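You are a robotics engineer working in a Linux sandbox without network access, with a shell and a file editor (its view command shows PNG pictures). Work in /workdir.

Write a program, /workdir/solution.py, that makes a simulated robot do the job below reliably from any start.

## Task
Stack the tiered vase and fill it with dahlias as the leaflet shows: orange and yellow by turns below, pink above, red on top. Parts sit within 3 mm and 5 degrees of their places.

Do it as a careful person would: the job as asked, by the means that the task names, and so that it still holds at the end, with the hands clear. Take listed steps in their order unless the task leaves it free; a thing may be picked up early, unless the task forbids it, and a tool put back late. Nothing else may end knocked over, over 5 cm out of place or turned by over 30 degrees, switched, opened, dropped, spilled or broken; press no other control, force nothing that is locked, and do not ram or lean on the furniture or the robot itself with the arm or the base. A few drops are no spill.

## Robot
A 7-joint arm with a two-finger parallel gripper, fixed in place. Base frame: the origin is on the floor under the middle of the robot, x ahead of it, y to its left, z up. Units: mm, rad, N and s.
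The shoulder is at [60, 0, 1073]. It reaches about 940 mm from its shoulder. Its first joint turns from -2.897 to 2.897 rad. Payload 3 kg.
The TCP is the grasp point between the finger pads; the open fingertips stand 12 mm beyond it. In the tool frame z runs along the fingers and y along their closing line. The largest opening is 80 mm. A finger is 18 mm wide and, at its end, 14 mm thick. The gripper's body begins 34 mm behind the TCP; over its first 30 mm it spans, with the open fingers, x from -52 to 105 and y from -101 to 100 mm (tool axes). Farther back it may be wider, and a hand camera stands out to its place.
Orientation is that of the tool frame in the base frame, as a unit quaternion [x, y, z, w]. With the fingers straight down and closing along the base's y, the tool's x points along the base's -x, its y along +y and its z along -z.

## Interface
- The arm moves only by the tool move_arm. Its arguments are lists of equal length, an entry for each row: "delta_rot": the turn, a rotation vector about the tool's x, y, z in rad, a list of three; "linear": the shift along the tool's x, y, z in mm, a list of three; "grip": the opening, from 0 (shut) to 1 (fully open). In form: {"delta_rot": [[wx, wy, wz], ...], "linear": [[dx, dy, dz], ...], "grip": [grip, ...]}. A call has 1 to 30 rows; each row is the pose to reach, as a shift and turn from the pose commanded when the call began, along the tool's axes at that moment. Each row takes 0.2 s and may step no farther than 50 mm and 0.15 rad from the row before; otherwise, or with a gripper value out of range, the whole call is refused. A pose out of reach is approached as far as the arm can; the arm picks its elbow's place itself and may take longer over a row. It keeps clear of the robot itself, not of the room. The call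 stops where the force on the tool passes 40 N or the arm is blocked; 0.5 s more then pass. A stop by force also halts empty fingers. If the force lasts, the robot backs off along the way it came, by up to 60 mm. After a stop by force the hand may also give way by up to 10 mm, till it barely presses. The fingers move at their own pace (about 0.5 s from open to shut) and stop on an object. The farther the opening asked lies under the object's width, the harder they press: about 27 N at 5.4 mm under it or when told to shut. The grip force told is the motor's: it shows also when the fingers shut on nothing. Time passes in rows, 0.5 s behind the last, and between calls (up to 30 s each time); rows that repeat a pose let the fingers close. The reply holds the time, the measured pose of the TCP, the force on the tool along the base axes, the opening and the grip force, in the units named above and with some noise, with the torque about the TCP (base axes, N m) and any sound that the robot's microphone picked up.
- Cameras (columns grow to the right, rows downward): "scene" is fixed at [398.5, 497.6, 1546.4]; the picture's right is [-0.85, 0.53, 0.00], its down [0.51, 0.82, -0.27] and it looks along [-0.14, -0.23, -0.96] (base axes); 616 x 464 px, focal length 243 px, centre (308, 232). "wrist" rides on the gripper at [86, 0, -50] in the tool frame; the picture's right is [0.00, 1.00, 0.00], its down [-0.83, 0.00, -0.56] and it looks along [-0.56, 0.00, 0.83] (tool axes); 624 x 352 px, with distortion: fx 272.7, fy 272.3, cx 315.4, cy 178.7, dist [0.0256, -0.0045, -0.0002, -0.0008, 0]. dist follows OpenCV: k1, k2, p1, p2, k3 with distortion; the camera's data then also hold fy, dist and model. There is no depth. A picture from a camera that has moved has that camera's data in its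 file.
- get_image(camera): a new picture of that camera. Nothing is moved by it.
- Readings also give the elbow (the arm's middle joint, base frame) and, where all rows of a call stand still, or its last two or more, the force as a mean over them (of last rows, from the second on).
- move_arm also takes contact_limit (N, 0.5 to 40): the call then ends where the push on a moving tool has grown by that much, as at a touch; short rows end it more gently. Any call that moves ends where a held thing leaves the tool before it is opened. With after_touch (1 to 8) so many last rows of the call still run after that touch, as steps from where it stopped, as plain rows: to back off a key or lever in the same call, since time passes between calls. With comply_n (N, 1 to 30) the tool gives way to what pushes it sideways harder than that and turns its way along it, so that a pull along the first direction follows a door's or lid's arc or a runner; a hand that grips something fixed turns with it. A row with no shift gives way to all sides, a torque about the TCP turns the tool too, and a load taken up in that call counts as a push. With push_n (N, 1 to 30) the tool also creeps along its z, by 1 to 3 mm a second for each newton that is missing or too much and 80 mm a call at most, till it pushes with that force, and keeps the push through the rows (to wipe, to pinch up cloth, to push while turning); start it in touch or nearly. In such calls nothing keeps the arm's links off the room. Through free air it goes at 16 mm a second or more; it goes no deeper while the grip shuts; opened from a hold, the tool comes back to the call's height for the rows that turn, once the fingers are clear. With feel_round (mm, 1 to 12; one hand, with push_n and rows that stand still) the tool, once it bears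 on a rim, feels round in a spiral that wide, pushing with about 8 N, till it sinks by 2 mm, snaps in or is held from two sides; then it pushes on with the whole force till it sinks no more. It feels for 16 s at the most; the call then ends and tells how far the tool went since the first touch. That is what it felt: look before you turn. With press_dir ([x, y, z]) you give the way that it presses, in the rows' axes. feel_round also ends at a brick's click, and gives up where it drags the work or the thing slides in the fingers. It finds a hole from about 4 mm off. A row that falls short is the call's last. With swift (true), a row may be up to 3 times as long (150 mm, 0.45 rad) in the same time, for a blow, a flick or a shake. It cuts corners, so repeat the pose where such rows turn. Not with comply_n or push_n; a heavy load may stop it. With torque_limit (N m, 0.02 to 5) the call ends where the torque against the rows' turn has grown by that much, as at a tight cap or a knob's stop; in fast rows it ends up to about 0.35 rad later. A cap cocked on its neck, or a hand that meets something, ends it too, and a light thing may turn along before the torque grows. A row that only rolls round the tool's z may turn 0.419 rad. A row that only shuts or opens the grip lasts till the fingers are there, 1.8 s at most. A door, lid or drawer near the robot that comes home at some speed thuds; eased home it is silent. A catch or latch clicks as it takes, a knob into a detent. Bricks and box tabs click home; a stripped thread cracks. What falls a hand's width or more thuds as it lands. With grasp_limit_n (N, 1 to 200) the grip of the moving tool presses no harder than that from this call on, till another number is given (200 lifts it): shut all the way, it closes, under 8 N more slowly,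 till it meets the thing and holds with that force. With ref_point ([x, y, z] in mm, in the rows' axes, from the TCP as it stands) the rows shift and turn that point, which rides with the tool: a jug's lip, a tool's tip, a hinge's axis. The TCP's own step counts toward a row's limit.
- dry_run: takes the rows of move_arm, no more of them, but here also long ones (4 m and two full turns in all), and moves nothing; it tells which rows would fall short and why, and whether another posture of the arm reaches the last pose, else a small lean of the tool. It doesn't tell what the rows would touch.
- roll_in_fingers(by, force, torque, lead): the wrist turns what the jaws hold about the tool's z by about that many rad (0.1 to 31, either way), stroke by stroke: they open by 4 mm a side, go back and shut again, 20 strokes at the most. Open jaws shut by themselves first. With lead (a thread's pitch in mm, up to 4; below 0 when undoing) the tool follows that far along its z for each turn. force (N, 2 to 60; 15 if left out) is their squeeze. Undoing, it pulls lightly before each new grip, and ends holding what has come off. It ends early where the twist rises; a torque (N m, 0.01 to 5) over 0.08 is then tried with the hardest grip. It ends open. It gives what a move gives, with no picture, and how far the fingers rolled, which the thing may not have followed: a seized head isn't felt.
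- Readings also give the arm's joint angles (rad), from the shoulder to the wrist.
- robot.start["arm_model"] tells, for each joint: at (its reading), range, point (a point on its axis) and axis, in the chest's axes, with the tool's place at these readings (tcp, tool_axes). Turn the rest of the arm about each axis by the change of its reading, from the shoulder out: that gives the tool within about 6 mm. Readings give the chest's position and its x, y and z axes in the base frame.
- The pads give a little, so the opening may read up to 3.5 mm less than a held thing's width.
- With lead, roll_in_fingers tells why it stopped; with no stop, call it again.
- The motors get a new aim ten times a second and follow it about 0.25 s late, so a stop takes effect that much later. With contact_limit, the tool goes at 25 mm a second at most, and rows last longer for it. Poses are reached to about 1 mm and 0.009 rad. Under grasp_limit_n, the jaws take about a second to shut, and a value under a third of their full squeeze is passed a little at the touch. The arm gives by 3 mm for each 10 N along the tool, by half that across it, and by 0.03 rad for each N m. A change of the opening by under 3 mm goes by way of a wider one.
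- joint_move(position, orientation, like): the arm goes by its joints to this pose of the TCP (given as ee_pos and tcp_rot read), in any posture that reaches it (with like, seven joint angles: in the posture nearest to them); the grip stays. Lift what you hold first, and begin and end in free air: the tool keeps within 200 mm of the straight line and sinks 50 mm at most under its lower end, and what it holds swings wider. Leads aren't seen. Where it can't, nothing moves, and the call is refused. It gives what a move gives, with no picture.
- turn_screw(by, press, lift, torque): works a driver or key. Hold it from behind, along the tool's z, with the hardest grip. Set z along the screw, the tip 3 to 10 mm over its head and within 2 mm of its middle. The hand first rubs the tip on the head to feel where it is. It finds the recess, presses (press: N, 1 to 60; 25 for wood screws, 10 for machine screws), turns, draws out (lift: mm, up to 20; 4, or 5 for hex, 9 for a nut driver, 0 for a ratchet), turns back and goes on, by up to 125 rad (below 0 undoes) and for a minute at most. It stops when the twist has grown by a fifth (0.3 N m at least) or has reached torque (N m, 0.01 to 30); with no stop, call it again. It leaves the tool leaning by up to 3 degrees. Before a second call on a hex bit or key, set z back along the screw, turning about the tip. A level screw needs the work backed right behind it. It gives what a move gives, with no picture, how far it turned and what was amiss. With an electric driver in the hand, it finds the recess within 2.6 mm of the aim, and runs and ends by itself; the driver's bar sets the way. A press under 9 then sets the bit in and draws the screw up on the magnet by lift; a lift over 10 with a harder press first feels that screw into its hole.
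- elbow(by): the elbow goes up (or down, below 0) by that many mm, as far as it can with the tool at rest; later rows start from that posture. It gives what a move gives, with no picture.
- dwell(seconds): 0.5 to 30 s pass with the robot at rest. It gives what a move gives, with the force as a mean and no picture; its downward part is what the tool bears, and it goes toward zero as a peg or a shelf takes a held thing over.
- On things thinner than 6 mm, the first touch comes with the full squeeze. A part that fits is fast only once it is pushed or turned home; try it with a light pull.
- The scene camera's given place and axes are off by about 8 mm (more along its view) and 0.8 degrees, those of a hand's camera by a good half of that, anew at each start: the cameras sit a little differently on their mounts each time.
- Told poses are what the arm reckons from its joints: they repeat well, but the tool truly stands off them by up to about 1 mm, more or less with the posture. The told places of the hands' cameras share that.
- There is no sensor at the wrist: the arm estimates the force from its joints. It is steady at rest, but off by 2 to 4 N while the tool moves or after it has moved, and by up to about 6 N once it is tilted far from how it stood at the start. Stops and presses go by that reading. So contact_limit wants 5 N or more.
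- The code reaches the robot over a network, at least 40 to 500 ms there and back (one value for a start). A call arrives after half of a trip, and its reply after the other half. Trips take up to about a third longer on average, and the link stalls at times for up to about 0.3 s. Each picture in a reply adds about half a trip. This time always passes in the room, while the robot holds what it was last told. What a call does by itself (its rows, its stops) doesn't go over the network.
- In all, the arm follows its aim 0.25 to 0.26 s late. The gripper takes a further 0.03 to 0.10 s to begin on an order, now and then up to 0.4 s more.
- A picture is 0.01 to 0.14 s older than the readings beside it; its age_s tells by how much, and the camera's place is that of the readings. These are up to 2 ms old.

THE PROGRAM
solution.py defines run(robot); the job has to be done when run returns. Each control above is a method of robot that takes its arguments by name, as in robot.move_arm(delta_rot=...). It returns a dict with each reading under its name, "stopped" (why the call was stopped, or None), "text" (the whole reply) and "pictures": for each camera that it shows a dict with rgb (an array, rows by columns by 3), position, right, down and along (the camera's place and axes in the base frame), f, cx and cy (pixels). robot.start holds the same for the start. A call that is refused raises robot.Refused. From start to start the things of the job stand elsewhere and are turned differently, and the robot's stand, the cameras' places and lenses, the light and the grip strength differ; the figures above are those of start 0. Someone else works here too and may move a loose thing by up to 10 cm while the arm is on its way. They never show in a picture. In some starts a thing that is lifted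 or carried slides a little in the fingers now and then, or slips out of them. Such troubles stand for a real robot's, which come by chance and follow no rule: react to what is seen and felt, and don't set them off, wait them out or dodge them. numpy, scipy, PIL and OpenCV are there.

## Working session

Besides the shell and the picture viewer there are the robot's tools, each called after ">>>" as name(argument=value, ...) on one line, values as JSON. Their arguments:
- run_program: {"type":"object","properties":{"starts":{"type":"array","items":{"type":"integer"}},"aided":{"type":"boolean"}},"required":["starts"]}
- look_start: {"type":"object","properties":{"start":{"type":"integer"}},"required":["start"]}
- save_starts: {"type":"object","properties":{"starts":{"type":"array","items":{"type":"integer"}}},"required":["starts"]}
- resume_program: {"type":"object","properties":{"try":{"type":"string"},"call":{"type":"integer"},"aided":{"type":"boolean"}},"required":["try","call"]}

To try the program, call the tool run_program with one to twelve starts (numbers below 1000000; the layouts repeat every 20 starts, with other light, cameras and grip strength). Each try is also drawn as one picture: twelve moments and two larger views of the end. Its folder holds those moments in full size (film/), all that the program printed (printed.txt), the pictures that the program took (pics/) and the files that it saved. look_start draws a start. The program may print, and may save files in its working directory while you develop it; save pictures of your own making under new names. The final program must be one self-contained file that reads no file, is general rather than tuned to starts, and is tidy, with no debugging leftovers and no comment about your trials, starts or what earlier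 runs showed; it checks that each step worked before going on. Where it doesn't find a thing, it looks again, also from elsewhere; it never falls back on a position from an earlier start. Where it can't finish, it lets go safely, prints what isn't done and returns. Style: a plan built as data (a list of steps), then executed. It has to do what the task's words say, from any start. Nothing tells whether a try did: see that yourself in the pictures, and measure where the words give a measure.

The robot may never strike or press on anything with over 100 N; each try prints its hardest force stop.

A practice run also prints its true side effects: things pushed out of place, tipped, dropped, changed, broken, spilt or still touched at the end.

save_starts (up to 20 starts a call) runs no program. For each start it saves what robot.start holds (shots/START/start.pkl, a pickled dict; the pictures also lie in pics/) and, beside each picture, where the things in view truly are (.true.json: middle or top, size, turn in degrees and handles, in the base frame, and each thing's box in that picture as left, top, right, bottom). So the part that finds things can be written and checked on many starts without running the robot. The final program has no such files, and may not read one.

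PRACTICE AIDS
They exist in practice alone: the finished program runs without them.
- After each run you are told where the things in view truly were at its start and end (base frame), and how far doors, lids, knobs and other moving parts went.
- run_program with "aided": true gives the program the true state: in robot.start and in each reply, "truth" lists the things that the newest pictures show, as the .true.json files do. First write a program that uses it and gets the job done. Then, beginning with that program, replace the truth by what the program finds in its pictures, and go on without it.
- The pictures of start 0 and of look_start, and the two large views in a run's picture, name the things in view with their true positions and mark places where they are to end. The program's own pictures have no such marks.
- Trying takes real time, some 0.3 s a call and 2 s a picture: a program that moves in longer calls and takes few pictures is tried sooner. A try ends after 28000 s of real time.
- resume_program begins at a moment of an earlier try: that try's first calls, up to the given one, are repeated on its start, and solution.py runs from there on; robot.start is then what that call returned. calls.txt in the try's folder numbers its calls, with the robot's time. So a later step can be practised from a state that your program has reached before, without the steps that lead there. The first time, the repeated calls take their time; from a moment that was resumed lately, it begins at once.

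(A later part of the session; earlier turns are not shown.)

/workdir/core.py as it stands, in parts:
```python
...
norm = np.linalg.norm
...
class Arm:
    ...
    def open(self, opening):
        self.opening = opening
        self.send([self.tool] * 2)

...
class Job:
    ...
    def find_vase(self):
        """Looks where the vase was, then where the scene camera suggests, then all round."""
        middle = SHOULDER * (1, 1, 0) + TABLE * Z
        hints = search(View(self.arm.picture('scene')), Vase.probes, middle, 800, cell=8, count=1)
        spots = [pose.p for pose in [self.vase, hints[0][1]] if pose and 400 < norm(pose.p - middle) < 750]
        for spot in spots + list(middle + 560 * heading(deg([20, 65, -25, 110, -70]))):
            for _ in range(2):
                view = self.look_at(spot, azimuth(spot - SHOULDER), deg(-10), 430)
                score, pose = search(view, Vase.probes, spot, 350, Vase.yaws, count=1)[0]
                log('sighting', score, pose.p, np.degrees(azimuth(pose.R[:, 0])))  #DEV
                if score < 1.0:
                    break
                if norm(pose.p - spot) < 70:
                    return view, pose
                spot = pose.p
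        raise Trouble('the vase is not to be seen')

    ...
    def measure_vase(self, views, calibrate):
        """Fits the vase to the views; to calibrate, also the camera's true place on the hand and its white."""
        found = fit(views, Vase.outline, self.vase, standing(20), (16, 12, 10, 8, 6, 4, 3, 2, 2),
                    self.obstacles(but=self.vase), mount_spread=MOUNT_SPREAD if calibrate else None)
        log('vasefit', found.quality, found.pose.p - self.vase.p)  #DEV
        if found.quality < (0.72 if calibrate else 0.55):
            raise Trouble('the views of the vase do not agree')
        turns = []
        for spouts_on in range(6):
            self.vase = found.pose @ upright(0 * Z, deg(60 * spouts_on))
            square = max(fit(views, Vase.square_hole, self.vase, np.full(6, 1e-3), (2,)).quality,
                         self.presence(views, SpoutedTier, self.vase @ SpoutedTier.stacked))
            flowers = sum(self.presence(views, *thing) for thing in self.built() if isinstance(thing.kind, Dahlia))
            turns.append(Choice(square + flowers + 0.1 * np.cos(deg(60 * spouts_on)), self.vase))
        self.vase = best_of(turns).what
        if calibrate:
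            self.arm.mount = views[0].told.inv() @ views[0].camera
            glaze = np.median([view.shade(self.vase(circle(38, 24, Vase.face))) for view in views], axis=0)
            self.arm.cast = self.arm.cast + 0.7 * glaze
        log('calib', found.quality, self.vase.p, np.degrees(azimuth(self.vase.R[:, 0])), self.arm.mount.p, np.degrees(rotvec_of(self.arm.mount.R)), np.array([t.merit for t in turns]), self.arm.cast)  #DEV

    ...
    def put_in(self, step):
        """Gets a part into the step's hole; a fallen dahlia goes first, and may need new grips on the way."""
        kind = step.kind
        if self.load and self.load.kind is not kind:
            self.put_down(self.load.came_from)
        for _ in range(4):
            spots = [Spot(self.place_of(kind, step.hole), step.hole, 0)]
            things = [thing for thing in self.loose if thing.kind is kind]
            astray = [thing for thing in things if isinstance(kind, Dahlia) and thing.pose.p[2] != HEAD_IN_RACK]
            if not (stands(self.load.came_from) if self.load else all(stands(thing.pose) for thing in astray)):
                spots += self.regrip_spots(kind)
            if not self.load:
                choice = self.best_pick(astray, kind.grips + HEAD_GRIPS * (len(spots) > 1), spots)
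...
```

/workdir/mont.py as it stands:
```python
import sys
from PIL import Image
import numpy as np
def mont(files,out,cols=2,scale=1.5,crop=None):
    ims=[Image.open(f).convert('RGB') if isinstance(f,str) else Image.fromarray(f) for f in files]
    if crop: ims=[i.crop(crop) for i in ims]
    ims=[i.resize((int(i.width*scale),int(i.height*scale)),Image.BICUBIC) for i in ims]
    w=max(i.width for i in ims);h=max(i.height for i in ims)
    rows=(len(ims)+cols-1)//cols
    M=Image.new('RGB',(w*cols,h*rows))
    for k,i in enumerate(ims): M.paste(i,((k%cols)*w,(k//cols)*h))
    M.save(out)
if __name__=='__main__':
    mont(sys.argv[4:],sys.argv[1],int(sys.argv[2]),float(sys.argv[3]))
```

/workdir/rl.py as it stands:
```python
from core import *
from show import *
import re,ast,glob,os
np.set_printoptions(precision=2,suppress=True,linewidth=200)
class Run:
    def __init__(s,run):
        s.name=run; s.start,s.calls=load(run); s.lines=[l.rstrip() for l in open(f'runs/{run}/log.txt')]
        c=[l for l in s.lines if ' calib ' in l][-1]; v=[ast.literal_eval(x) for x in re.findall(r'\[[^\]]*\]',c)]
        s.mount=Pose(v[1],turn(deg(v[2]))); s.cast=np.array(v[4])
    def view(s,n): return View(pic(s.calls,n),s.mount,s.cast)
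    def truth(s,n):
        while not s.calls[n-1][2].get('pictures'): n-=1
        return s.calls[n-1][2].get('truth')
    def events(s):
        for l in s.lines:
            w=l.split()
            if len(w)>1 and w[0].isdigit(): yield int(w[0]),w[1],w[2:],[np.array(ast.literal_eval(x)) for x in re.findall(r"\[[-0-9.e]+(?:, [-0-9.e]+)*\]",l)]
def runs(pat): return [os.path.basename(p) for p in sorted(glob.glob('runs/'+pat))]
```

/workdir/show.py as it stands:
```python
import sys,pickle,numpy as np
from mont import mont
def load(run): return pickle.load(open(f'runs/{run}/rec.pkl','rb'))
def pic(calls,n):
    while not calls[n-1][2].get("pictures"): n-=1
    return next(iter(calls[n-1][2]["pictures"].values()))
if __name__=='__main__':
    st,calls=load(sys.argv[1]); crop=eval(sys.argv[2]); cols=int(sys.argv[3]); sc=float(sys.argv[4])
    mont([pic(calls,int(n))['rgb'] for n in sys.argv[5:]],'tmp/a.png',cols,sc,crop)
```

>>> run_program(starts=[7,8], aided=true)

```text
start 7: the program ran to its end; ended at 686 s after 384 calls; force stops 0; side effects: none; picture: runs/017_start7/film.png
truly, at the start (base frame, mm): tiered vase middle [286.0, 562.0, 793.0], turned 14.0 degrees; spouted tier middle [75.0, 469.0, 811.0], turned -7.0 degrees; top tier middle [460.0, 487.0, 798.0], turned 0.0 degrees; orange dahlia middle [534.0, 549.0, 829.0], turned 0.0 degrees; yellow dahlia middle [-127.0, 465.0, 829.0], turned -7.0 degrees; orange dahlia middle [-51.0, 547.0, 829.0], turned -7.0 degrees; yellow dahlia middle [602.0, 462.0, 829.0], turned 0.0 degrees; orange dahlia middle [668.0, 463.0, 829.0], turned 0.0 degrees; yellow dahlia middle [-117.0, 554.0, 829.0], turned -7.0 degrees; pink dahlia middle [15.0, 539.0, 829.0], turned -7.0 degrees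; pink dahlia middle [-59.0, 460.0, 829.0], turned -7.0 degrees; pink dahlia middle [667.0, 549.0, 829.0], turned 0.0 degrees; pink dahlia middle [534.0, 459.0, 829.0], turned 0.0 degrees; red dahlia middle [602.0, 553.0, 829.0], turned 0.0 degrees
truly, at the end (base frame, mm): tiered vase middle [286.0, 562.0, 793.0], turned 14.0 degrees; spouted tier middle [285.0, 562.0, 842.0], turned -76.0 degrees; top tier middle [285.0, 562.0, 903.0], turned 125.0 degrees; orange dahlia middle [370.0, 583.0, 835.0], turned 36.0 degrees; yellow dahlia middle [201.0, 541.0, 835.0], turned -122.0 degrees; orange dahlia middle [225.0, 625.0, 835.0], turned -52.0 degrees; yellow dahlia middle [309.0, 646.0, 835.0], turned -27.0 degrees; yellow dahlia middle [228.0, 678.0, 780.0], turned -99.0 degrees; pink dahlia middle [242.0, 587.0, 881.0], turned -48.0 degrees; pink dahlia middle [260.0, 519.0, 881.0], turned -86.0 degrees; pink dahlia middle [329.0, 536.0, 881.0], turned 117.0 degrees; pink dahlia middle [311.0, 605.0, 881.0], turned -20.0 degrees; red dahlia middle [285.0, 564.0, 949.0], turned 24.0 degrees; leaflet middle [271.0, 798.0, 893.0], turned -2.0 degrees; long dahlia rack middle [-7.0, 499.0, 781.0], turned -7.0 degrees
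orange dahlia into lower spout 5: let go for practice
yellow dahlia into lower spout 6: let go for practice
yellow dahlia into lower spout 6: no yellow dahlia is to be seen where the hand can get at it
yellow dahlia into lower spout 6: no yellow dahlia is to be seen where the hand can get at it
yellow dahlia into lower spout 6: no yellow dahlia is to be seen where the hand can get at it
Not done: yellow dahlia into lower spout 6; check the finished vase

start 8: the program ran to its end; ended at 1357 s after 774 calls; force stops 0; side effects: dahlia on the floor; picture: runs/017_start8/film.png
truly, at the start (base frame, mm): tiered vase middle [243.0, 568.0, 793.0], turned -1.0 degrees; spouted tier middle [52.0, 503.0, 811.0], turned -2.0 degrees; top tier middle [453.0, 474.0, 798.0], turned -2.0 degrees; orange dahlia middle [529.0, 534.0, 829.0], turned -2.0 degrees; yellow dahlia middle [-150.0, 482.0, 829.0], turned -2.0 degrees; orange dahlia middle [-81.0, 570.0, 829.0], turned -2.0 degrees; yellow dahlia middle [595.0, 445.0, 829.0], turned -2.0 degrees; orange dahlia middle [661.0, 444.0, 829.0], turned -2.0 degrees; yellow dahlia middle [-147.0, 572.0, 829.0], turned -2.0 degrees; pink dahlia middle [-14.0, 567.0, 829.0], turned -2.0 degrees; pink dahlia middle [-82.0, 483.0, 829.0], turned -2.0 degrees; pink dahlia middle [661.0, 530.0, 829.0], turned -2.0 degrees; pink dahlia middle [527.0, 444.0, 829.0], turned -2.0 degrees; red dahlia middle [598.0, 536.0, 829.0], turned -2.0 degrees; long dahlia rack middle [-32.0, 526.0, 781.0], turned -2.0 degrees; spray bottle middle [-310.0, 730.0, 895.0], turned -70.0 degrees
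truly, at the end (base frame, mm): tiered vase middle [243.0, 568.0, 793.0], turned -1.0 degrees; spouted tier middle [243.0, 568.0, 842.0], turned -91.0 degrees; top tier middle [243.0, 567.0, 903.0], turned 107.0 degrees; orange dahlia middle [330.0, 566.0, 835.0], turned -1.0 degrees; yellow dahlia middle [285.0, 491.0, 835.0], turned -71.0 degrees; yellow dahlia middle [289.0, 642.0, 835.0], turned 55.0 degrees; orange dahlia middle [637.0, 679.0, 780.0], turned -10.0 degrees; yellow dahlia middle [156.0, 570.0, 835.0], turned -123.0 degrees; pink dahlia middle [279.0, 602.0, 881.0], turned 0.0 degrees; pink dahlia middle [208.0, 604.0, 881.0], turned -16.0 degrees; pink dahlia middle [207.0, 533.0, 881.0], turned 8.0 degrees; pink dahlia middle [689.0, 17.0, 13.0], turned 23.0 degrees; red dahlia middle [242.0, 569.0, 949.0], turned 31.0 degrees; leaflet middle [269.0, 787.0, 893.0], turned -4.0 degrees; long dahlia rack middle [-33.0, 526.0, 781.0], turned -2.0 degrees; dinner candle middle [15.0, 780.0, 771.0], turned -87.0 degrees
truly, parts that move: spray bottle trigger turns from 0 (shut) to 20 (open) degrees: -0 at the start, -0 to -0 on the way, -0 at the end
orange dahlia into lower spout 1: let go for practice
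orange dahlia into lower spout 1: the arm stopped on its way: out of reach
orange dahlia into lower spout 3: let go for practice
yellow dahlia into lower spout 4: let go for practice
orange dahlia into lower spout 5: let go for practice
orange dahlia into lower spout 5: no orange dahlia is to be seen where the hand can get at it
orange dahlia into lower spout 5: no orange dahlia is to be seen where the hand can get at it
orange dahlia into lower spout 5: no orange dahlia is to be seen where the hand can get at it
pink dahlia into upper spout 1: let go for practice
pink dahlia into upper spout 3: let go for practice
pink dahlia into upper spout 4: no pink dahlia is to be seen where the hand can get at it
pink dahlia into upper spout 4: no pink dahlia is to be seen where the hand can get at it
pink dahlia into upper spout 4: no pink dahlia is to be seen where the hand can get at it
pink dahlia into upper spout 4: no pink dahlia is to be seen where the hand can get at it
Not done: orange dahlia into lower spout 5; pink dahlia into upper spout 4; check the finished vase
```

```bash
cd /workdir; cat > dr.py <<'E'
import sys
from rl import *
# recovery digest
r=Run(sys.argv[1]); lo=int(sys.argv[2]) if len(sys.argv)>2 else 0; hi=int(sys.argv[3]) if len(sys.argv)>3 else 99999
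on=False
for l in r.lines:
    w=l.split()
    if not w or not w[0].isdigit(): print(l[:150]); continue
    n=int(w[0])
    if not lo<=n<=hi: continue
    if w[1] in('DROP','TROUBLE'): on=True
    if on and w[1] in('DROP','TROUBLE','sighting','vasefit','fallen','stem','choice','pick','spot','put_down','STOP','seen','grip','in','elbow','SOUND'): print(l.replace('the force on the tool changed by as much as was asked; the commanded pose now lies on the row\'s line, as far along as the tool got','')[:190])
    if on and w[1]=='stock':
        print(l[:22])
        for t in r.truth(n) or []:
            if 'dahlia' in t['name'] and 'rack' not in t['name'] and not any(abs(t['centre'][2]-z)<2.5 for z in(829,835,881,948)): print('      TRUE',t['name'],np.round(t['centre']),'tilt',t.get('tilt'))
    if on and w[1]=='presence' and sum(x.startswith(l[:4]) and 'presence' in x for x in r.lines)==1:
        print(l[:60])
        if w[2]+' '+w[3] and cur_final: on=False
    if w[1]=='spot': cur_final=w[3]=='0'
E
python dr.py 017_start7
```

```text
134 DROP orange dahlia into lower spout 5 [387.91, -227.98, 160.76]
134 TROUBLE orange dahlia into lower spout 5 let go for practice
140 sighting 1.51 [282.12, 562.01, 760.29] 12.00
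148 vasefit 0.87 [3.5, -0.06, -0.19]
156 stock 4 88.13 [290
156 choice orange dahlia into lower spout 5 7.26 1
156 pick orange dahlia [662.43, 469.24, 869.0] roll 7.08 stem [-0.0, -0.0, 1.0] axis [0.0, 0.0, -1.0]
158   seen [661.99, 468.66, 868.93] [-0.44, -0.58, -0.07] 1.00
161   grip 39.90 [-0.36, 0.41, -0.14] [-0.4, 0.4, -1.1]
163 spot 15.87 0
171   in [0.44, 0.39, -0.65] [0.2, 0.2, -0.2] [1.121, 0.19, 0.108, 2.522, 0.614, 0.145, -1.548]
174     presence orange dahlia 1.00 [-1.02, -0.9, -1.23]
183 DROP yellow dahlia into lower spout 6 [-179.59, -137.03, 193.93]
183 TROUBLE yellow dahlia into lower spout 6 let go for practice
189 sighting 1.38 [282.28, 555.97, 760.08] 16.00
197 vasefit 0.86 [3.23, 5.94, 0.05]
211     stem 1.93 [0.99, -0.15, 0.06]
211 fallen yellow dahlia 0.90 [188.98, 683.59, 778.14] [-0.99, 0.15, -0.06]
211 stock 4 88.13 [290
      TRUE yellow dahlia [228. 678. 780.] tilt 90
211 choice yellow dahlia into lower spout 6 -inf 3
211 TROUBLE yellow dahlia into lower spout 6 no yellow dahlia is to be seen where the hand can get at it
216 sighting 1.37 [282.51, 558.92, 760.13] 16.00
224 vasefit 0.86 [2.99, 3.0, -0.13]
238     stem 2.02 [0.99, -0.14, -0.01]
238 fallen yellow dahlia 0.94 [189.02, 683.66, 778.15] [-0.99, 0.14, 0.01]
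238 stock 4 88.13 [290
      TRUE yellow dahlia [228. 678. 780.] tilt 90
238 choice yellow dahlia into lower spout 6 -inf 3
238 TROUBLE yellow dahlia into lower spout 6 no yellow dahlia is to be seen where the hand can get at it
243 sighting 1.38 [282.5, 558.91, 760.0] 16.00
251 vasefit 0.87 [3.01, 3.1, 0.17]
265     stem 1.74 [0.99, -0.15, 0.07]
265 fallen yellow dahlia 0.93 [189.09, 684.16, 777.06] [-0.99, 0.15, -0.07]
265 stock 4 88.13 [290
      TRUE yellow dahlia [228. 678. 780.] tilt 90
265 choice yellow dahlia into lower spout 6 -inf 3
265 TROUBLE yellow dahlia into lower spout 6 no yellow dahlia is to be seen where the hand can get at it
270 sighting 1.36 [282.51, 556.01, 760.17] 16.00
278 vasefit 0.86 [2.92, 6.09, 0.06]
292     stem 1.98 [0.99, -0.14, -0.01]
292 fallen yellow dahlia 0.90 [189.15, 683.69, 778.14] [-0.99, 0.14, 0.01]
292 stock 4 88.13 [290
      TRUE yellow dahlia [228. 678. 780.] tilt 90
292 choice pink dahlia into upper spout 1 9.69 1
292 pick pink dahlia [534.01, 458.23, 869.0] roll 0.97 stem [-0.0, -0.0, 1.0] axis [0.0, 0.0, -1.0]
294   seen [534.32, 456.99, 868.89] [0.31, -1.24, -0.11] 1.00
297   grip 39.90 [-0.09, 0.28, 0.21] [0.5, 0.4, -1.1]
299 spot 15.15 0
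307   in [0.51, 0.16, 0.08] [0.0, 0.6, -1.2] [1.0, 0.691, 0.225, 1.421, -0.113, 1.332, 0.023]
310     presence pink dahlia 1.00 [0.33, -0.58, 0.62]
```

```bash
cd /workdir; python dr.py 017_start8 0 520
```

```text
 63 DROP orange dahlia into lower spout 1 [155.69, -120.04, 172.82]
 63 TROUBLE orange dahlia into lower spout 1 let go for practice
 69 sighting 1.42 [245.84, 570.38, 759.99] 0.00
 77 vasefit 0.89 [-2.91, -2.67, 0.1]
 93     stem 1.71 [0.14, 0.88, 0.45]
 93 fallen orange dahlia 0.82 [83.44, 416.77, 778.4] [-0.14, -0.88, -0.45]
 93 stock 5 85.54 [252
      TRUE orange dahlia [ 89. 451. 797.] tilt 117
 93 choice orange dahlia into lower spout 1 -17.27 3
 93 pick orange dahlia [83.44, 416.77, 778.4] roll 129.71 stem [0.98, -0.0, 0.17] axis [0.07, 0.6, -0.8]
 94 elbow [354.0, -1.9, 1216.0] [2.857, -1.04, -1.815, 2.812, -2.41, 0.792, -1.574]
 96   seen [83.57, 416.05, 778.46] [0.13, -0.72, 0.06] 0.88
 99   grip 38.90 [0.34, 0.08, 0.67] [0.2, -0.7, -1.8]
100 spot -10.02 14
100 put_down [452.43, 474.03, 797.5] [-0.97, 0.0, 0.22] axis [-0.04, -0.34, -0.94]
101 STOP None [270.6, 483.2, 915.5] [142.1, 100.74, 77.34] [-0.43, -0.33, 0.47] [-1.1, 0.3, -1.1] 38.90 [2.857, -1.176, -1.588, 2.316, -1.489, 1.21, -1.658]
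101 TROUBLE orange dahlia into lower spout 1 the arm stopped on its way: out of reach
107 sighting 1.22 [242.93, 570.7, 760.09] 0.00
115 vasefit 0.88 [-0.24, -2.93, -0.14]
129 stock 7 85.54 [252
      TRUE orange dahlia [ 427.  530. 1080.] tilt 90
129 spot -8.10 14
129 put_down [51.42, 502.76, 797.5] [-0.0, -0.97, 0.22] axis [-0.17, -0.05, -0.98]
133 choice orange dahlia into lower spout 1 3.00 3
133 pick orange dahlia [51.59, 502.4, 797.42] roll 127.91 stem [0.53, -0.0, 0.85] axis [-0.1, 0.71, -0.7]
134 elbow [303.0, 94.0, 1270.0] [0.065, 0.813, 1.23, 2.529, -2.644, 0.45, -1.098]
136   seen [52.56, 504.25, 797.33] [0.97, 1.85, -0.08] 0.72
139   grip 39.60 [-0.51, 0.5, 0.6] [-0.8, 1.7, 2.1]
141 spot 16.90 0
149   in [-0.29, 0.3, 1.9] [2.7, -0.9, 4.1] [0.106, 1.251, 1.164, 1.517, -0.349, 1.328, -1.735]
152     presence orange dahlia 1.00 [-1.39, 0.67, -1.6]
180 DROP orange dahlia into lower spout 3 [-311.77, -147.06, 216.6]
180 TROUBLE orange dahlia into lower spout 3 let go for practice
186 sighting 1.44 [242.89, 567.43, 759.93] 0.00
194 vasefit 0.88 [0.01, 0.34, -0.09]
202 stock 4 85.54 [252
202 choice orange dahlia into lower spout 3 4.65 1
202 pick orange dahlia [-81.39, 580.54, 869.0] roll 1.31 stem [-0.0, -0.0, 1.0] axis [0.0, 0.0, -1.0]
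204   seen [-80.25, 579.03, 868.9] [1.14, -1.51, -0.1] 1.00
207   grip 40.30 [-0.75, 0.4, 0.69] [-0.2, -0.2, -0.1]
209 spot 11.00 0
217   in [0.52, 1.28, 0.27] [0.2, 0.6, -0.7] [1.611, 0.721, -0.229, 1.517, -0.117, 1.138, 0.106]
220     presence orange dahlia 1.00 [-0.97, -0.63, -1.24]
229 DROP yellow dahlia into lower spout 4 [-374.04, -153.85, 171.73]
229 TROUBLE yellow dahlia into lower spout 4 let go for practice
235 sighting 1.41 [242.52, 570.31, 759.93] 0.00
243 vasefit 0.88 [0.19, -2.8, 0.14]
251 stock 4 85.54 [252
251 choice yellow dahlia into lower spout 4 8.76 1
251 pick yellow dahlia [-155.48, 571.07, 869.0] roll 114.33 stem [-0.0, -0.0, 1.0] axis [0.0, 0.0, -1.0]
253   seen [-154.06, 572.21, 868.86] [1.42, 1.14, -0.14] 0.95
256   grip 40.00 [-0.19, -0.26, 0.14] [-0.4, -0.5, -0.1]
258 spot 14.97 0
266   in [0.74, -0.27, -0.36] [-0.6, 0.5, 0.8] [2.107, 0.431, -0.637, 2.199, -0.101, 0.503, -0.991]
269     presence yellow dahlia 1.00 [-0.67, -0.01, -1.18]
278 DROP orange dahlia into lower spout 5 [374.38, -198.4, 193.14]
278 TROUBLE orange dahlia into lower spout 5 let go for practice
284 sighting 1.38 [239.83, 561.36, 760.16] 56.00
292 vasefit 0.87 [3.0, 6.08, 0.11]
306     stem 1.54 [0.18, 0.98, -0.0]
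306 fallen orange dahlia 0.97 [629.31, 640.29, 779.27] [-0.18, -0.98, 0.0]
306 stock 4 85.54 [252
      TRUE orange dahlia [637. 679. 780.] tilt 90
306 choice orange dahlia into lower spout 5 -inf 3
306 TROUBLE orange dahlia into lower spout 5 no orange dahlia is to be seen where the hand can get at it
311 sighting 1.40 [239.83, 561.44, 760.27] 56.00
319 vasefit 0.88 [2.89, 6.14, -0.41]
337     stem 1.70 [0.18, 0.98, -0.0]
337 fallen orange dahlia 0.94 [629.38, 640.63, 778.98] [-0.18, -0.98, 0.0]
337 stock 6 85.54 [252
      TRUE orange dahlia [637. 679. 780.] tilt 90
337 choice orange dahlia into lower spout 5 -inf 3
337 TROUBLE orange dahlia into lower spout 5 no orange dahlia is to be seen where the hand can get at it
342 sighting 1.41 [239.73, 561.58, 759.86] 56.00
350 vasefit 0.87 [3.11, 5.81, 0.05]
364     stem 1.73 [0.18, 0.98, -0.0]
364 fallen orange dahlia 0.94 [629.72, 640.52, 778.79] [-0.18, -0.98, 0.0]
364 stock 4 85.54 [252
      TRUE orange dahlia [637. 679. 780.] tilt 90
364 choice orange dahlia into lower spout 5 -inf 3
364 TROUBLE orange dahlia into lower spout 5 no orange dahlia is to be seen where the hand can get at it
369 sighting 1.40 [239.84, 561.39, 759.91] 56.00
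377 vasefit 0.86 [2.87, 6.04, 0.31]
391     stem 1.49 [0.18, 0.98, -0.0]
391 fallen orange dahlia 0.95 [629.11, 640.05, 779.26] [-0.18, -0.98, 0.0]
391 stock 4 85.54 [252
      TRUE orange dahlia [637. 679. 780.] tilt 90
391 choice yellow dahlia into lower spout 6 6.03 1
391 pick yellow dahlia [-145.42, 477.53, 869.0] roll -8.28 stem [-0.0, -0.0, 1.0] axis [0.0, 0.0, -1.0]
393   seen [-144.21, 477.27, 868.89] [1.21, -0.26, -0.11] 1.00
396   grip 40.00 [0.4, -0.08, 0.11] [0.1, -1.4, 0.0]
398 spot 16.50 0
406   in [0.2, 0.03, -0.86] [0.3, -1.2, -0.4] [1.229, 0.274, -0.131, 2.286, 0.517, 0.597, -0.719]
409     presence yellow dahlia 1.00 [-1.44, -0.1, -1.53]
418 DROP pink dahlia into upper spout 1 [131.2, -110.53, 232.97]
418 TROUBLE pink dahlia into upper spout 1 let go for practice
424 sighting 1.38 [240.2, 561.33, 760.09] 56.00
432 vasefit 0.85 [2.41, 6.29, -0.25]
450     stem 1.89 [0.98, -0.14, -0.13]
450 fallen pink dahlia 0.90 [396.32, 602.69, 779.32] [-0.98, 0.14, 0.13]
456     stem 1.68 [0.18, 0.98, -0.0]
456 fallen orange dahlia 0.95 [629.33, 640.28, 778.98] [-0.18, -0.98, 0.0]
456 stock 6 85.54 [252
      TRUE orange dahlia [637. 679. 780.] tilt 90
      TRUE pink dahlia [434. 597. 773.] tilt 80
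456 choice pink dahlia into upper spout 1 8.06 3
456 pick pink dahlia [-9.67, 564.39, 869.0] roll 77.96 stem [-0.0, -0.0, 1.0] axis [0.0, 0.0, -1.0]
458   seen [-9.82, 564.05, 868.87] [-0.15, -0.33, -0.13] 1.00
461   grip 39.20 [0.39, -0.79, 0.12] [-0.3, -0.8, -0.2]
463 spot 14.39 0
471   in [0.31, -0.37, 0.49] [-0.4, -0.4, 1.1] [1.127, 0.618, 0.115, 1.529, -0.068, 1.269, -2.674]
474     presence pink dahlia 1.00 [0.62, 0.19, -0.03]
500 DROP pink dahlia into upper spout 3 [-111.3, -164.37, 199.64]
500 TROUBLE pink dahlia into upper spout 3 let go for practice
506 sighting 1.37 [233.67, 564.66, 760.02] 0.00
514 vasefit 0.78 [8.95, 2.87, 0.16]
```

```bash
cd /workdir; cat > t29.py <<'E'
from rl import *
for name in runs('009*')+runs('01[01256]*'):
    try: r=Run(name)
    except Exception: continue
    prev=None; out=[]
    for n,k,w,a in r.events():
        if k=='grip': prev=None; g=n
        if k=='pick': kind=w[0]
        if k=='held' and kind not in('spouted','top'):
            cur=(a[0],a[1])
            ref=prev or (np.zeros(3),None)
            d=cur[0]-ref[0]; dt=None if ref[1] is None else cur[1]-ref[1]
            if abs(d[2])>2.3 or abs(d[0])>2 or (dt is not None and norm(dt)>3): out.append(f'{n}({n-g}) dhead {d.round(1)} dtip {None if dt is None else dt.round(1)} gap {r.calls[n-2][2].get("finger_gap")}')
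            prev=cur
    if out: print(name); [print('    ',o) for o in out[:6]]
for name in ('011_start6017','012_start463'):
    st,calls=load(name)
    for i,(nm,kw,rp) in enumerate(calls):
        if 'left' in (rp.get('stopped') or ''):
            for nm,kw,rp in calls[i-3:i+1]:
                if nm=='move_arm': print(name,len(kw['grip']),rp['clock'],rp['ee_pos'],rp['finger_gap'],rp['stopped'])
E
python t29.py
```

```text
009_start1
     226(5) dhead [ 0.1 -0.1  0.1] dtip [-4.3  0.2  0.1] gap 38.9
     228(7) dhead [-0.1  0.1  0.2] dtip [ 4.4 -0.2  0.3] gap 38.9
009_start2
     247(5) dhead [ 0.3  0.1 -0.2] dtip [-7.5  0.1 -0.6] gap 38.9
     249(7) dhead [-0.1 -0.   0. ] dtip [ 7.7 -0.2  0.4] gap 38.9
     251(9) dhead [-0.  -0.   0.1] dtip [-7.9  0.3 -0.3] gap 38.9
     259(17) dhead [-0.2  0.   0.1] dtip [ 7.4 -0.2  0.4] gap 38.9
009_start3
     262(14) dhead [ 0.  -0.  -0.3] dtip [-3.8  2.1 -0.9] gap 39.7
     264(16) dhead [-0.   0.   0.1] dtip [-5.1  0.2 -1.1] gap 39.7
     266(18) dhead [ 0.1  0.  -0. ] dtip [-3.5  0.  -1. ] gap 39.7
009_start4
     64(4) dhead [0.2 0.1 7. ] dtip None gap 39.2
     288(5) dhead [ 0.1 -0.2  0.1] dtip [-6.   0.5 -0.3] gap 39.2
     290(7) dhead [-0.  -0.1  0.1] dtip [-7.9  0.8 -1.1] gap 39.2
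     292(9) dhead [-0.2  0.2  0.3] dtip [ 7.5 -0.2  1.5] gap 39.2
     300(17) dhead [ 0.2  0.1 -0.5] dtip [ 6.5 -1.  -0. ] gap 39.2
     302(19) dhead [ 0.  -0.1  0.1] dtip [-6.   0.5 -0.4] gap 39.2
010_start10
     134(5) dhead [ 0.   0.1 -0.6] dtip [ 2.4  1.8 -0.6] gap 38.9
010_start11
     317(36) dhead [ 0.2  0.  -0.3] dtip [ 3.2 -0.  -0.6] gap 40.0
010_start6
     113(2) dhead [ 1.3  0.1 -2.6] dtip None gap 39.7
011_start6017
     166(4) dhead [-0.   0.  -1.3] dtip [ 1.4  3.1 -1.2] gap 38.9
012_start1068
     132(4) dhead [-0.1 -0.2 -3.3] dtip [-0.   3.1 -3.3] gap 38.9
012_start1189
     174(2) dhead [0.3 0.  8.6] dtip None gap 38.9
012_start221
     221(4) dhead [-0.1 -0.1  1.4] dtip [-0.8  3.3  1.5] gap 38.9
012_start463
     90(5) dhead [ 0.   0.4 -4.7] dtip [ 1.5  2.4 -4.6] gap 39.0
     259(5) dhead [ 0.  -0.1  0.4] dtip [-0.1 -3.1  0.7] gap 40.2
015_start0
     68(4) dhead [-0.  -0.  -0.8] dtip [ 5.8 -0.7 -0.6] gap 38.9
     192(2) dhead [ 0.4  0.3 14.9] dtip None gap 39.8
015_start1310
     78(2) dhead [ 0.5 -0.2 14.2] dtip None gap 38.7
     152(4) dhead [-0.1  0.1 -0.5] dtip [ 0.3  3.1 -0.3] gap 39.0
016_start20003
     62(4) dhead [-0.1  0.   3.6] dtip [-0.1 -5.9  3.8] gap 38.8
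016_start20004
     96(2) dhead [-0.4 -0.1 14.7] dtip None gap 38.5
     186(2) dhead [0.3 0.  4.1] dtip None gap 39.2
016_start20005
     133(2) dhead [-0.3  0.1 -2.4] dtip None gap 39.8
011_start6017 5 168.8 [768.8, -8.0, 869.7] 40.0 None
011_start6017 6 171.1 [768.7, -8.0, 914.8] 39.2 None
011_start6017 20 174.8 [672.9, 150.1, 1055.0] 21.5 stopped in row 14: the held thing left the tool; the commanded pose is now the measured one
012_start463 7 332.3 [384.3, 407.8, 869.2] 55.8 None
012_start463 5 335.1 [384.3, 407.8, 869.1] 39.4 None
012_start463 6 337.4 [384.2, 408.7, 914.0] 20.7 stopped in row 6: the held thing left the tool; the commanded pose is now the measured one
```

```bash
cd /workdir; cat > t30.py <<'E'
from rl import *
from mont import mont
ims=[]
for name,n in (('015_start0',192),('015_start1310',78),('016_start20004',96),('016_start20004',186)):
    r=Run(name)
    ims+= [pic(r.calls,n-5)['rgb'],pic(r.calls,n)['rgb']]
    for nm,kw,rp in r.calls[n-4:n-1]: print(name,len(kw['grip']),rp['clock'],rp['ee_pos'],rp['finger_gap'],rp['grasp_force'],rp['wrist_force'])
mont(ims,'tmp/a.png',4,1.2,(170,60,460,352))
E
python t30.py
```

```text
015_start0 15 383.3 [-14.3, 570.4, 868.6] 55.8 0.0 [-0.6, -1.2, 2.7]
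015_start0 5 386.2 [-14.2, 570.4, 868.8] 39.0 10.7 [-1.0, -1.5, 2.5]
015_start0 6 388.3 [-14.4, 570.2, 917.0] 39.8 0.0 [-0.3, -0.6, 0.3]
015_start1310 14 133.2 [616.7, 454.6, 869.0] 55.8 0.1 [-0.9, -1.1, -0.1]
015_start1310 5 136.1 [616.7, 454.6, 869.2] 39.0 9.9 [-1.3, -0.7, -1.0]
015_start1310 6 137.9 [616.5, 454.0, 917.4] 38.7 9.5 [-1.7, -0.8, -2.5]
016_start20004 15 178.0 [-71.2, 541.0, 868.7] 55.5 0.1 [-1.1, 2.6, 1.3]
016_start20004 5 180.8 [-71.1, 541.0, 868.9] 39.2 10.1 [-0.7, 2.0, 1.0]
016_start20004 6 182.7 [-71.8, 540.9, 916.9] 38.5 10.8 [-1.9, 1.2, 0.6]
016_start20004 14 345.4 [-5.9, 552.5, 869.2] 55.9 0.1 [-0.7, -0.4, 0.2]
016_start20004 5 348.1 [-5.9, 552.5, 869.3] 39.2 9.8 [-1.5, 0.0, 0.4]
016_start20004 6 350.1 [-6.3, 553.4, 917.6] 39.2 11.1 [-0.3, 0.2, -0.1]
```

View /workdir/tmp/a.png

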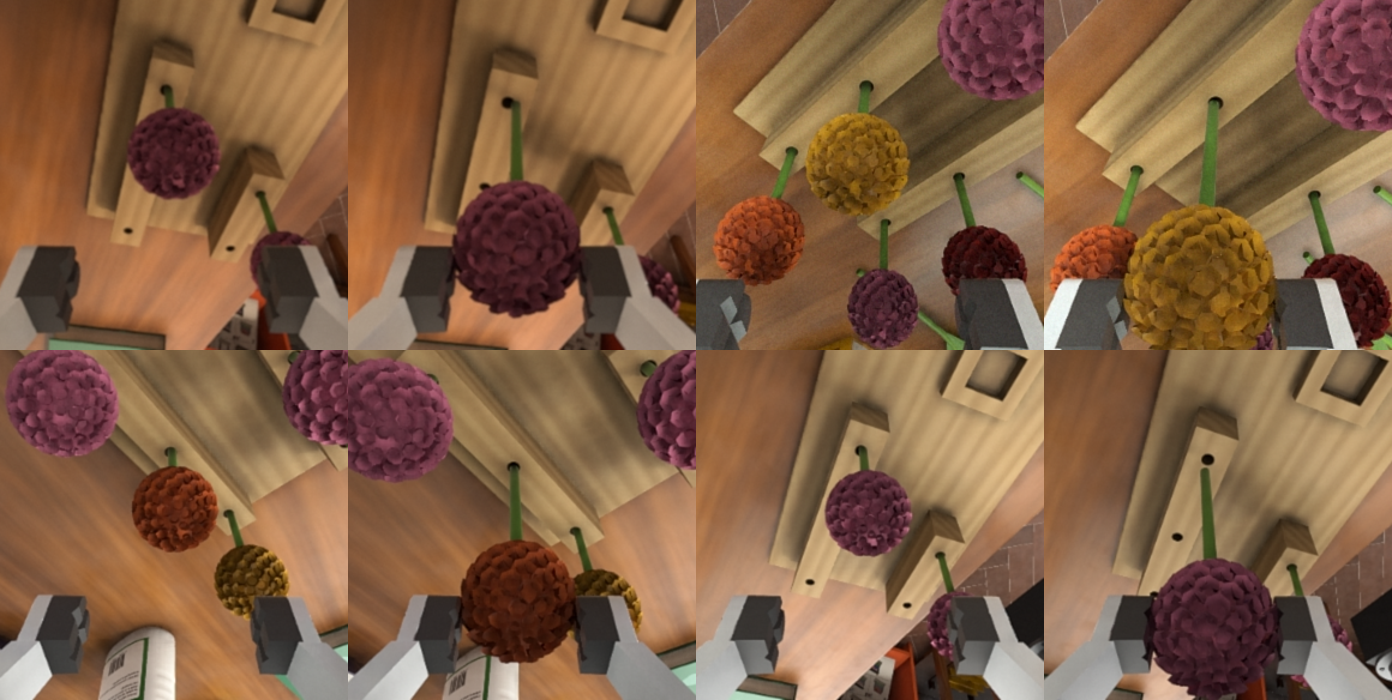

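```bash
cd /workdir; cat t19.py | head -40; cat x_drop.py | head -60; python - <<'E'
import json,glob
print(sorted(glob.glob('shots/*'))[:30])
d=json.load(open(glob.glob('shots/0/pics/*scene*.true.json')[0]))
print(type(d)); 
for t in (d if isinstance(d,list) else d.get('things',[])): print(t)
E
```

```text
# stereo heads + stems on drop data
from rl import *
import core,time
from mont import mont
def balls_of(things):
    rows=[np.c_[p(k.balls[:,:3]),k.balls[:,3]] for k,p in things]
    return np.vstack(rows)
ims=[]
for name in runs('013*'):
    r=Run(name); c=[(a,w) for n,k,w,a in r.events() if k=='calib'][0]
    vase=upright(c[0][0],deg(float(c[1][4])))
    B=balls_of([(k,vase@k.stacked) for k in (Vase,SpoutedTier,TopTier)])
    for n,what,w,arr in r.events():
        if what!='drop': continue
        idx=[i+1 for i,c in enumerate(r.calls) if i>=n and c[1].get('camera')=='wrist'][:2]
        if len(idx)<2 or idx[1]>n+8: continue
        v1,v2=r.view(idx[0]),r.view(idx[1])
        T={}
        for k in idx:
            for t in r.calls[k-1][2]['truth']:
                if t['name'].endswith('dahlia'): T.setdefault(tuple(t['centre']),[]).append(t)
        t0=time.time(); out=[]; im=v2.rgb.clip(0,255).astype(np.uint8).copy()
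        found=[]
        for col,d in DAHLIAS.items():
            for h in find_heads(v2,[v1],d,[],B):
                if abs(h[2]-869)<6: P=Pose(h)
                else: P=find_stem([v1,v2],h,B)
                found.append((col,P))
                a,b=v2.project(P(np.array([0*Z,d.tip])))
                cv2.circle(im,tuple(a.astype(int).tolist()),int(21*v2.scale(h)),(255,255,255),1); cv2.line(im,tuple(a.astype(int).tolist()),tuple(b.astype(int).tolist()),(0,255,255),1)
        used=set()
        for col,P in found:
            cen=P(-39.5*Z)
            k=min(T,key=lambda k:norm(np.array(k)-cen)); t=T[k][0]; used.add(k)
            tilt=np.degrees(angle_between(P.axis,Z))
            if P.axis[2]<0.99 or norm(np.array(k)-cen)>5 or not t['name'].startswith(col): out.append(f"{col[:3]} z{P.p[2]:.0f} d{norm(np.array(k)-cen):.0f} tilt {tilt:.0f}/{t['tilt']}")
        miss=[f"MISS {T[k][0]['name'][:3]} t{T[k][0]['tilt']}" for k in T if k not in used and len(T[k])==2 and k[2]>700]
        print(name[4:],idx[1],f'{time.time()-t0:.1f}s',len(found),'; '.join(out+miss))
        cv2.putText(im,f'{name[9:]} {idx[1]}',(5,15),0,0.5,(255,255,255)); ims.append(im)
pickle.dump(ims,open('tmp/ims.pkl','wb'))

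def run(robot):
    job = Job(robot); arm = job.arm
    for step in PLAN[:3]:
        getattr(job, step.action)(step)
    rng = np.random.default_rng(int(abs(job.vase.p[0] * 100)))
    right = np.cross(job.back, Z)
    def scene():
        return robot.get_image(camera='scene')['truth']
    for step in PLAN[3:]:
        try:
            merit, thing, grip = job.best_pick(step.kind, [Pose(R=fingers_down(roll, -pitch)) for roll in ROLLS for pitch in (0, deg(8))])
            job.pick(thing, grip)
            side = np.sign((thing.pose.p - job.vase.p) @ right)
            mode = rng.integers(3)
            h = [925, 1010, 925][mode]
            lean = [0, 0, 15][mode]
            arm.go(arm.tool.shifted((1010 - arm.tool.p[2]) * Z))
            R = turn(-deg(lean) * right) @ arm.tool.R
            lane = np.r_[(job.vase.p + job.back * -45)[:2], 1010]
            a = rng.uniform(190, 330)
            p0 = lane + side * (a + 40) * right; p1 = lane + side * (a - 70) * right
            arm.go(Pose(p0, R)); arm.go(Pose(p0 + (h - 1010) * Z, R), speed=80)
            rows = [Pose(p0 + (h - 1010) * Z + (p1 - p0) * t, R) for t in np.linspace(0, 1, 5)[1:]]
            steps = [arm.tool.inv() @ row for row in rows]
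            arm.note(robot.move_arm(delta_rot=[rotvec_of(s.R).tolist() for s in steps], linear=[s.p.tolist() for s in steps], grip=[0, 0, .7, .7]))
            arm.opening = 56; job.held = None
            arm.go(arm.tool.shifted((1030 - arm.tool.p[2]) * Z))
            robot.dwell(seconds=3)
            log('drop', step.kind.colour, mode, side, a)
            scene()
            job.look_at(np.r_[p1[:2], 780], azimuth(job.back), deg(-15), 330)
            job.look_at(np.r_[p1[:2], 780] + side * 40 * right, azimuth(job.back) + side * 0.5, deg(-5), 280)
        except Trouble as t:
            log('TROUBLE', t); job.held = None; arm.open(60); arm.go(arm.tool.shifted(100 * Z))
['shots/0', 'shots/1', 'shots/10', 'shots/11', 'shots/12', 'shots/13', 'shots/14', 'shots/15', 'shots/16', 'shots/17', 'shots/18', 'shots/19', 'shots/2', 'shots/3', 'shots/4', 'shots/5', 'shots/6', 'shots/7', 'shots/8', 'shots/9']
<class 'dict'>
{'name': 'tiered vase', 'centre': [283.0, 561.0, 793.0], 'size': [179.0, 170.0, 66.0], 'yaw': -9.0, 'tilt': 0, 'foot_top_z': [760.0, 826.0], 'box': [330, 268, 389, 333]}
{'name': 'spouted tier', 'centre': [58.0, 517.0, 811.0], 'size': [77.0, 77.0, 84.0], 'yaw': 5.0, 'tilt': 0, 'foot_top_z': [769.0, 853.0], 'box': [396, 228, 431, 261]}
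{'name': 'top tier', 'centre': [462.0, 465.0, 798.0], 'size': [42.0, 40.0, 58.0], 'yaw': 5.0, 'tilt': 0, 'foot_top_z': [769.0, 826.0], 'box': [283, 298, 298, 313]}
{'name': 'orange dahlia', 'centre': [531.0, 534.0, 829.0], 'size': [41.0, 41.0, 118.0], 'yaw': 5.0, 'tilt': 3, 'foot_top_z': [769.0, 889.0], 'box': [270, 335, 287, 352]}
{'name': 'yellow dahlia', 'centre': [-139.0, 470.0, 829.0], 'size': [41.0, 41.0, 118.0], 'yaw': 5.0, 'tilt': 3, 'foot_top_z': [769.0, 889.0], 'box': [449, 186, 469, 202]}
{'name': 'orange dahlia', 'centre': [-82.0, 566.0, 829.0], 'size': [41.0, 41.0, 118.0], 'yaw': 5.0, 'tilt': 3, 'foot_top_z': [769.0, 889.0], 'box': [455, 222, 477, 237]}
{'name': 'yellow dahlia', 'centre': [606.0, 454.0, 829.0], 'size': [41.0, 41.0, 118.0], 'yaw': 5.0, 'tilt': 3, 'foot_top_z': [769.0, 889.0], 'box': [230, 325, 247, 342]}
{'name': 'orange dahlia', 'centre': [672.0, 460.0, 829.0], 'size': [41.0, 41.0, 118.0], 'yaw': 5.0, 'tilt': 3, 'foot_top_z': [769.0, 889.0], 'box': [208, 342, 228, 360]}
{'name': 'yellow dahlia', 'centre': [-148.0, 560.0, 829.0], 'size': [41.0, 41.0, 118.0], 'yaw': 5.0, 'tilt': 3, 'foot_top_z': [769.0, 889.0], 'box': [472, 208, 493, 223]}
{'name': 'pink dahlia', 'centre': [-16.0, 572.0, 829.0], 'size': [41.0, 41.0, 118.0], 'yaw': 5.0, 'tilt': 3, 'foot_top_z': [769.0, 889.0], 'box': [440, 236, 461, 251]}
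{'name': 'pink dahlia', 'centre': [-72.0, 480.0, 829.0], 'size': [41.0, 41.0, 118.0], 'yaw': 5.0, 'tilt': 3, 'foot_top_z': [769.0, 889.0], 'box': [434, 201, 454, 216]}
{'name': 'pink dahlia', 'centre': [662.0, 546.0, 829.0], 'size': [41.0, 41.0, 118.0], 'yaw': 5.0, 'tilt': 3, 'foot_top_z': [769.0, 889.0], 'box': [227, 369, 246, 388]}
{'name': 'pink dahlia', 'centre': [539.0, 444.0, 829.0], 'size': [41.0, 41.0, 118.0], 'yaw': 5.0, 'tilt': 3, 'foot_top_z': [769.0, 889.0], 'box': [251, 306, 267, 323]}
{'name': 'red dahlia', 'centre': [598.0, 544.0, 829.0], 'size': [41.0, 41.0, 118.0], 'yaw': 5.0, 'tilt': 3, 'foot_top_z': [769.0, 889.0], 'box': [249, 355, 266, 374]}
```

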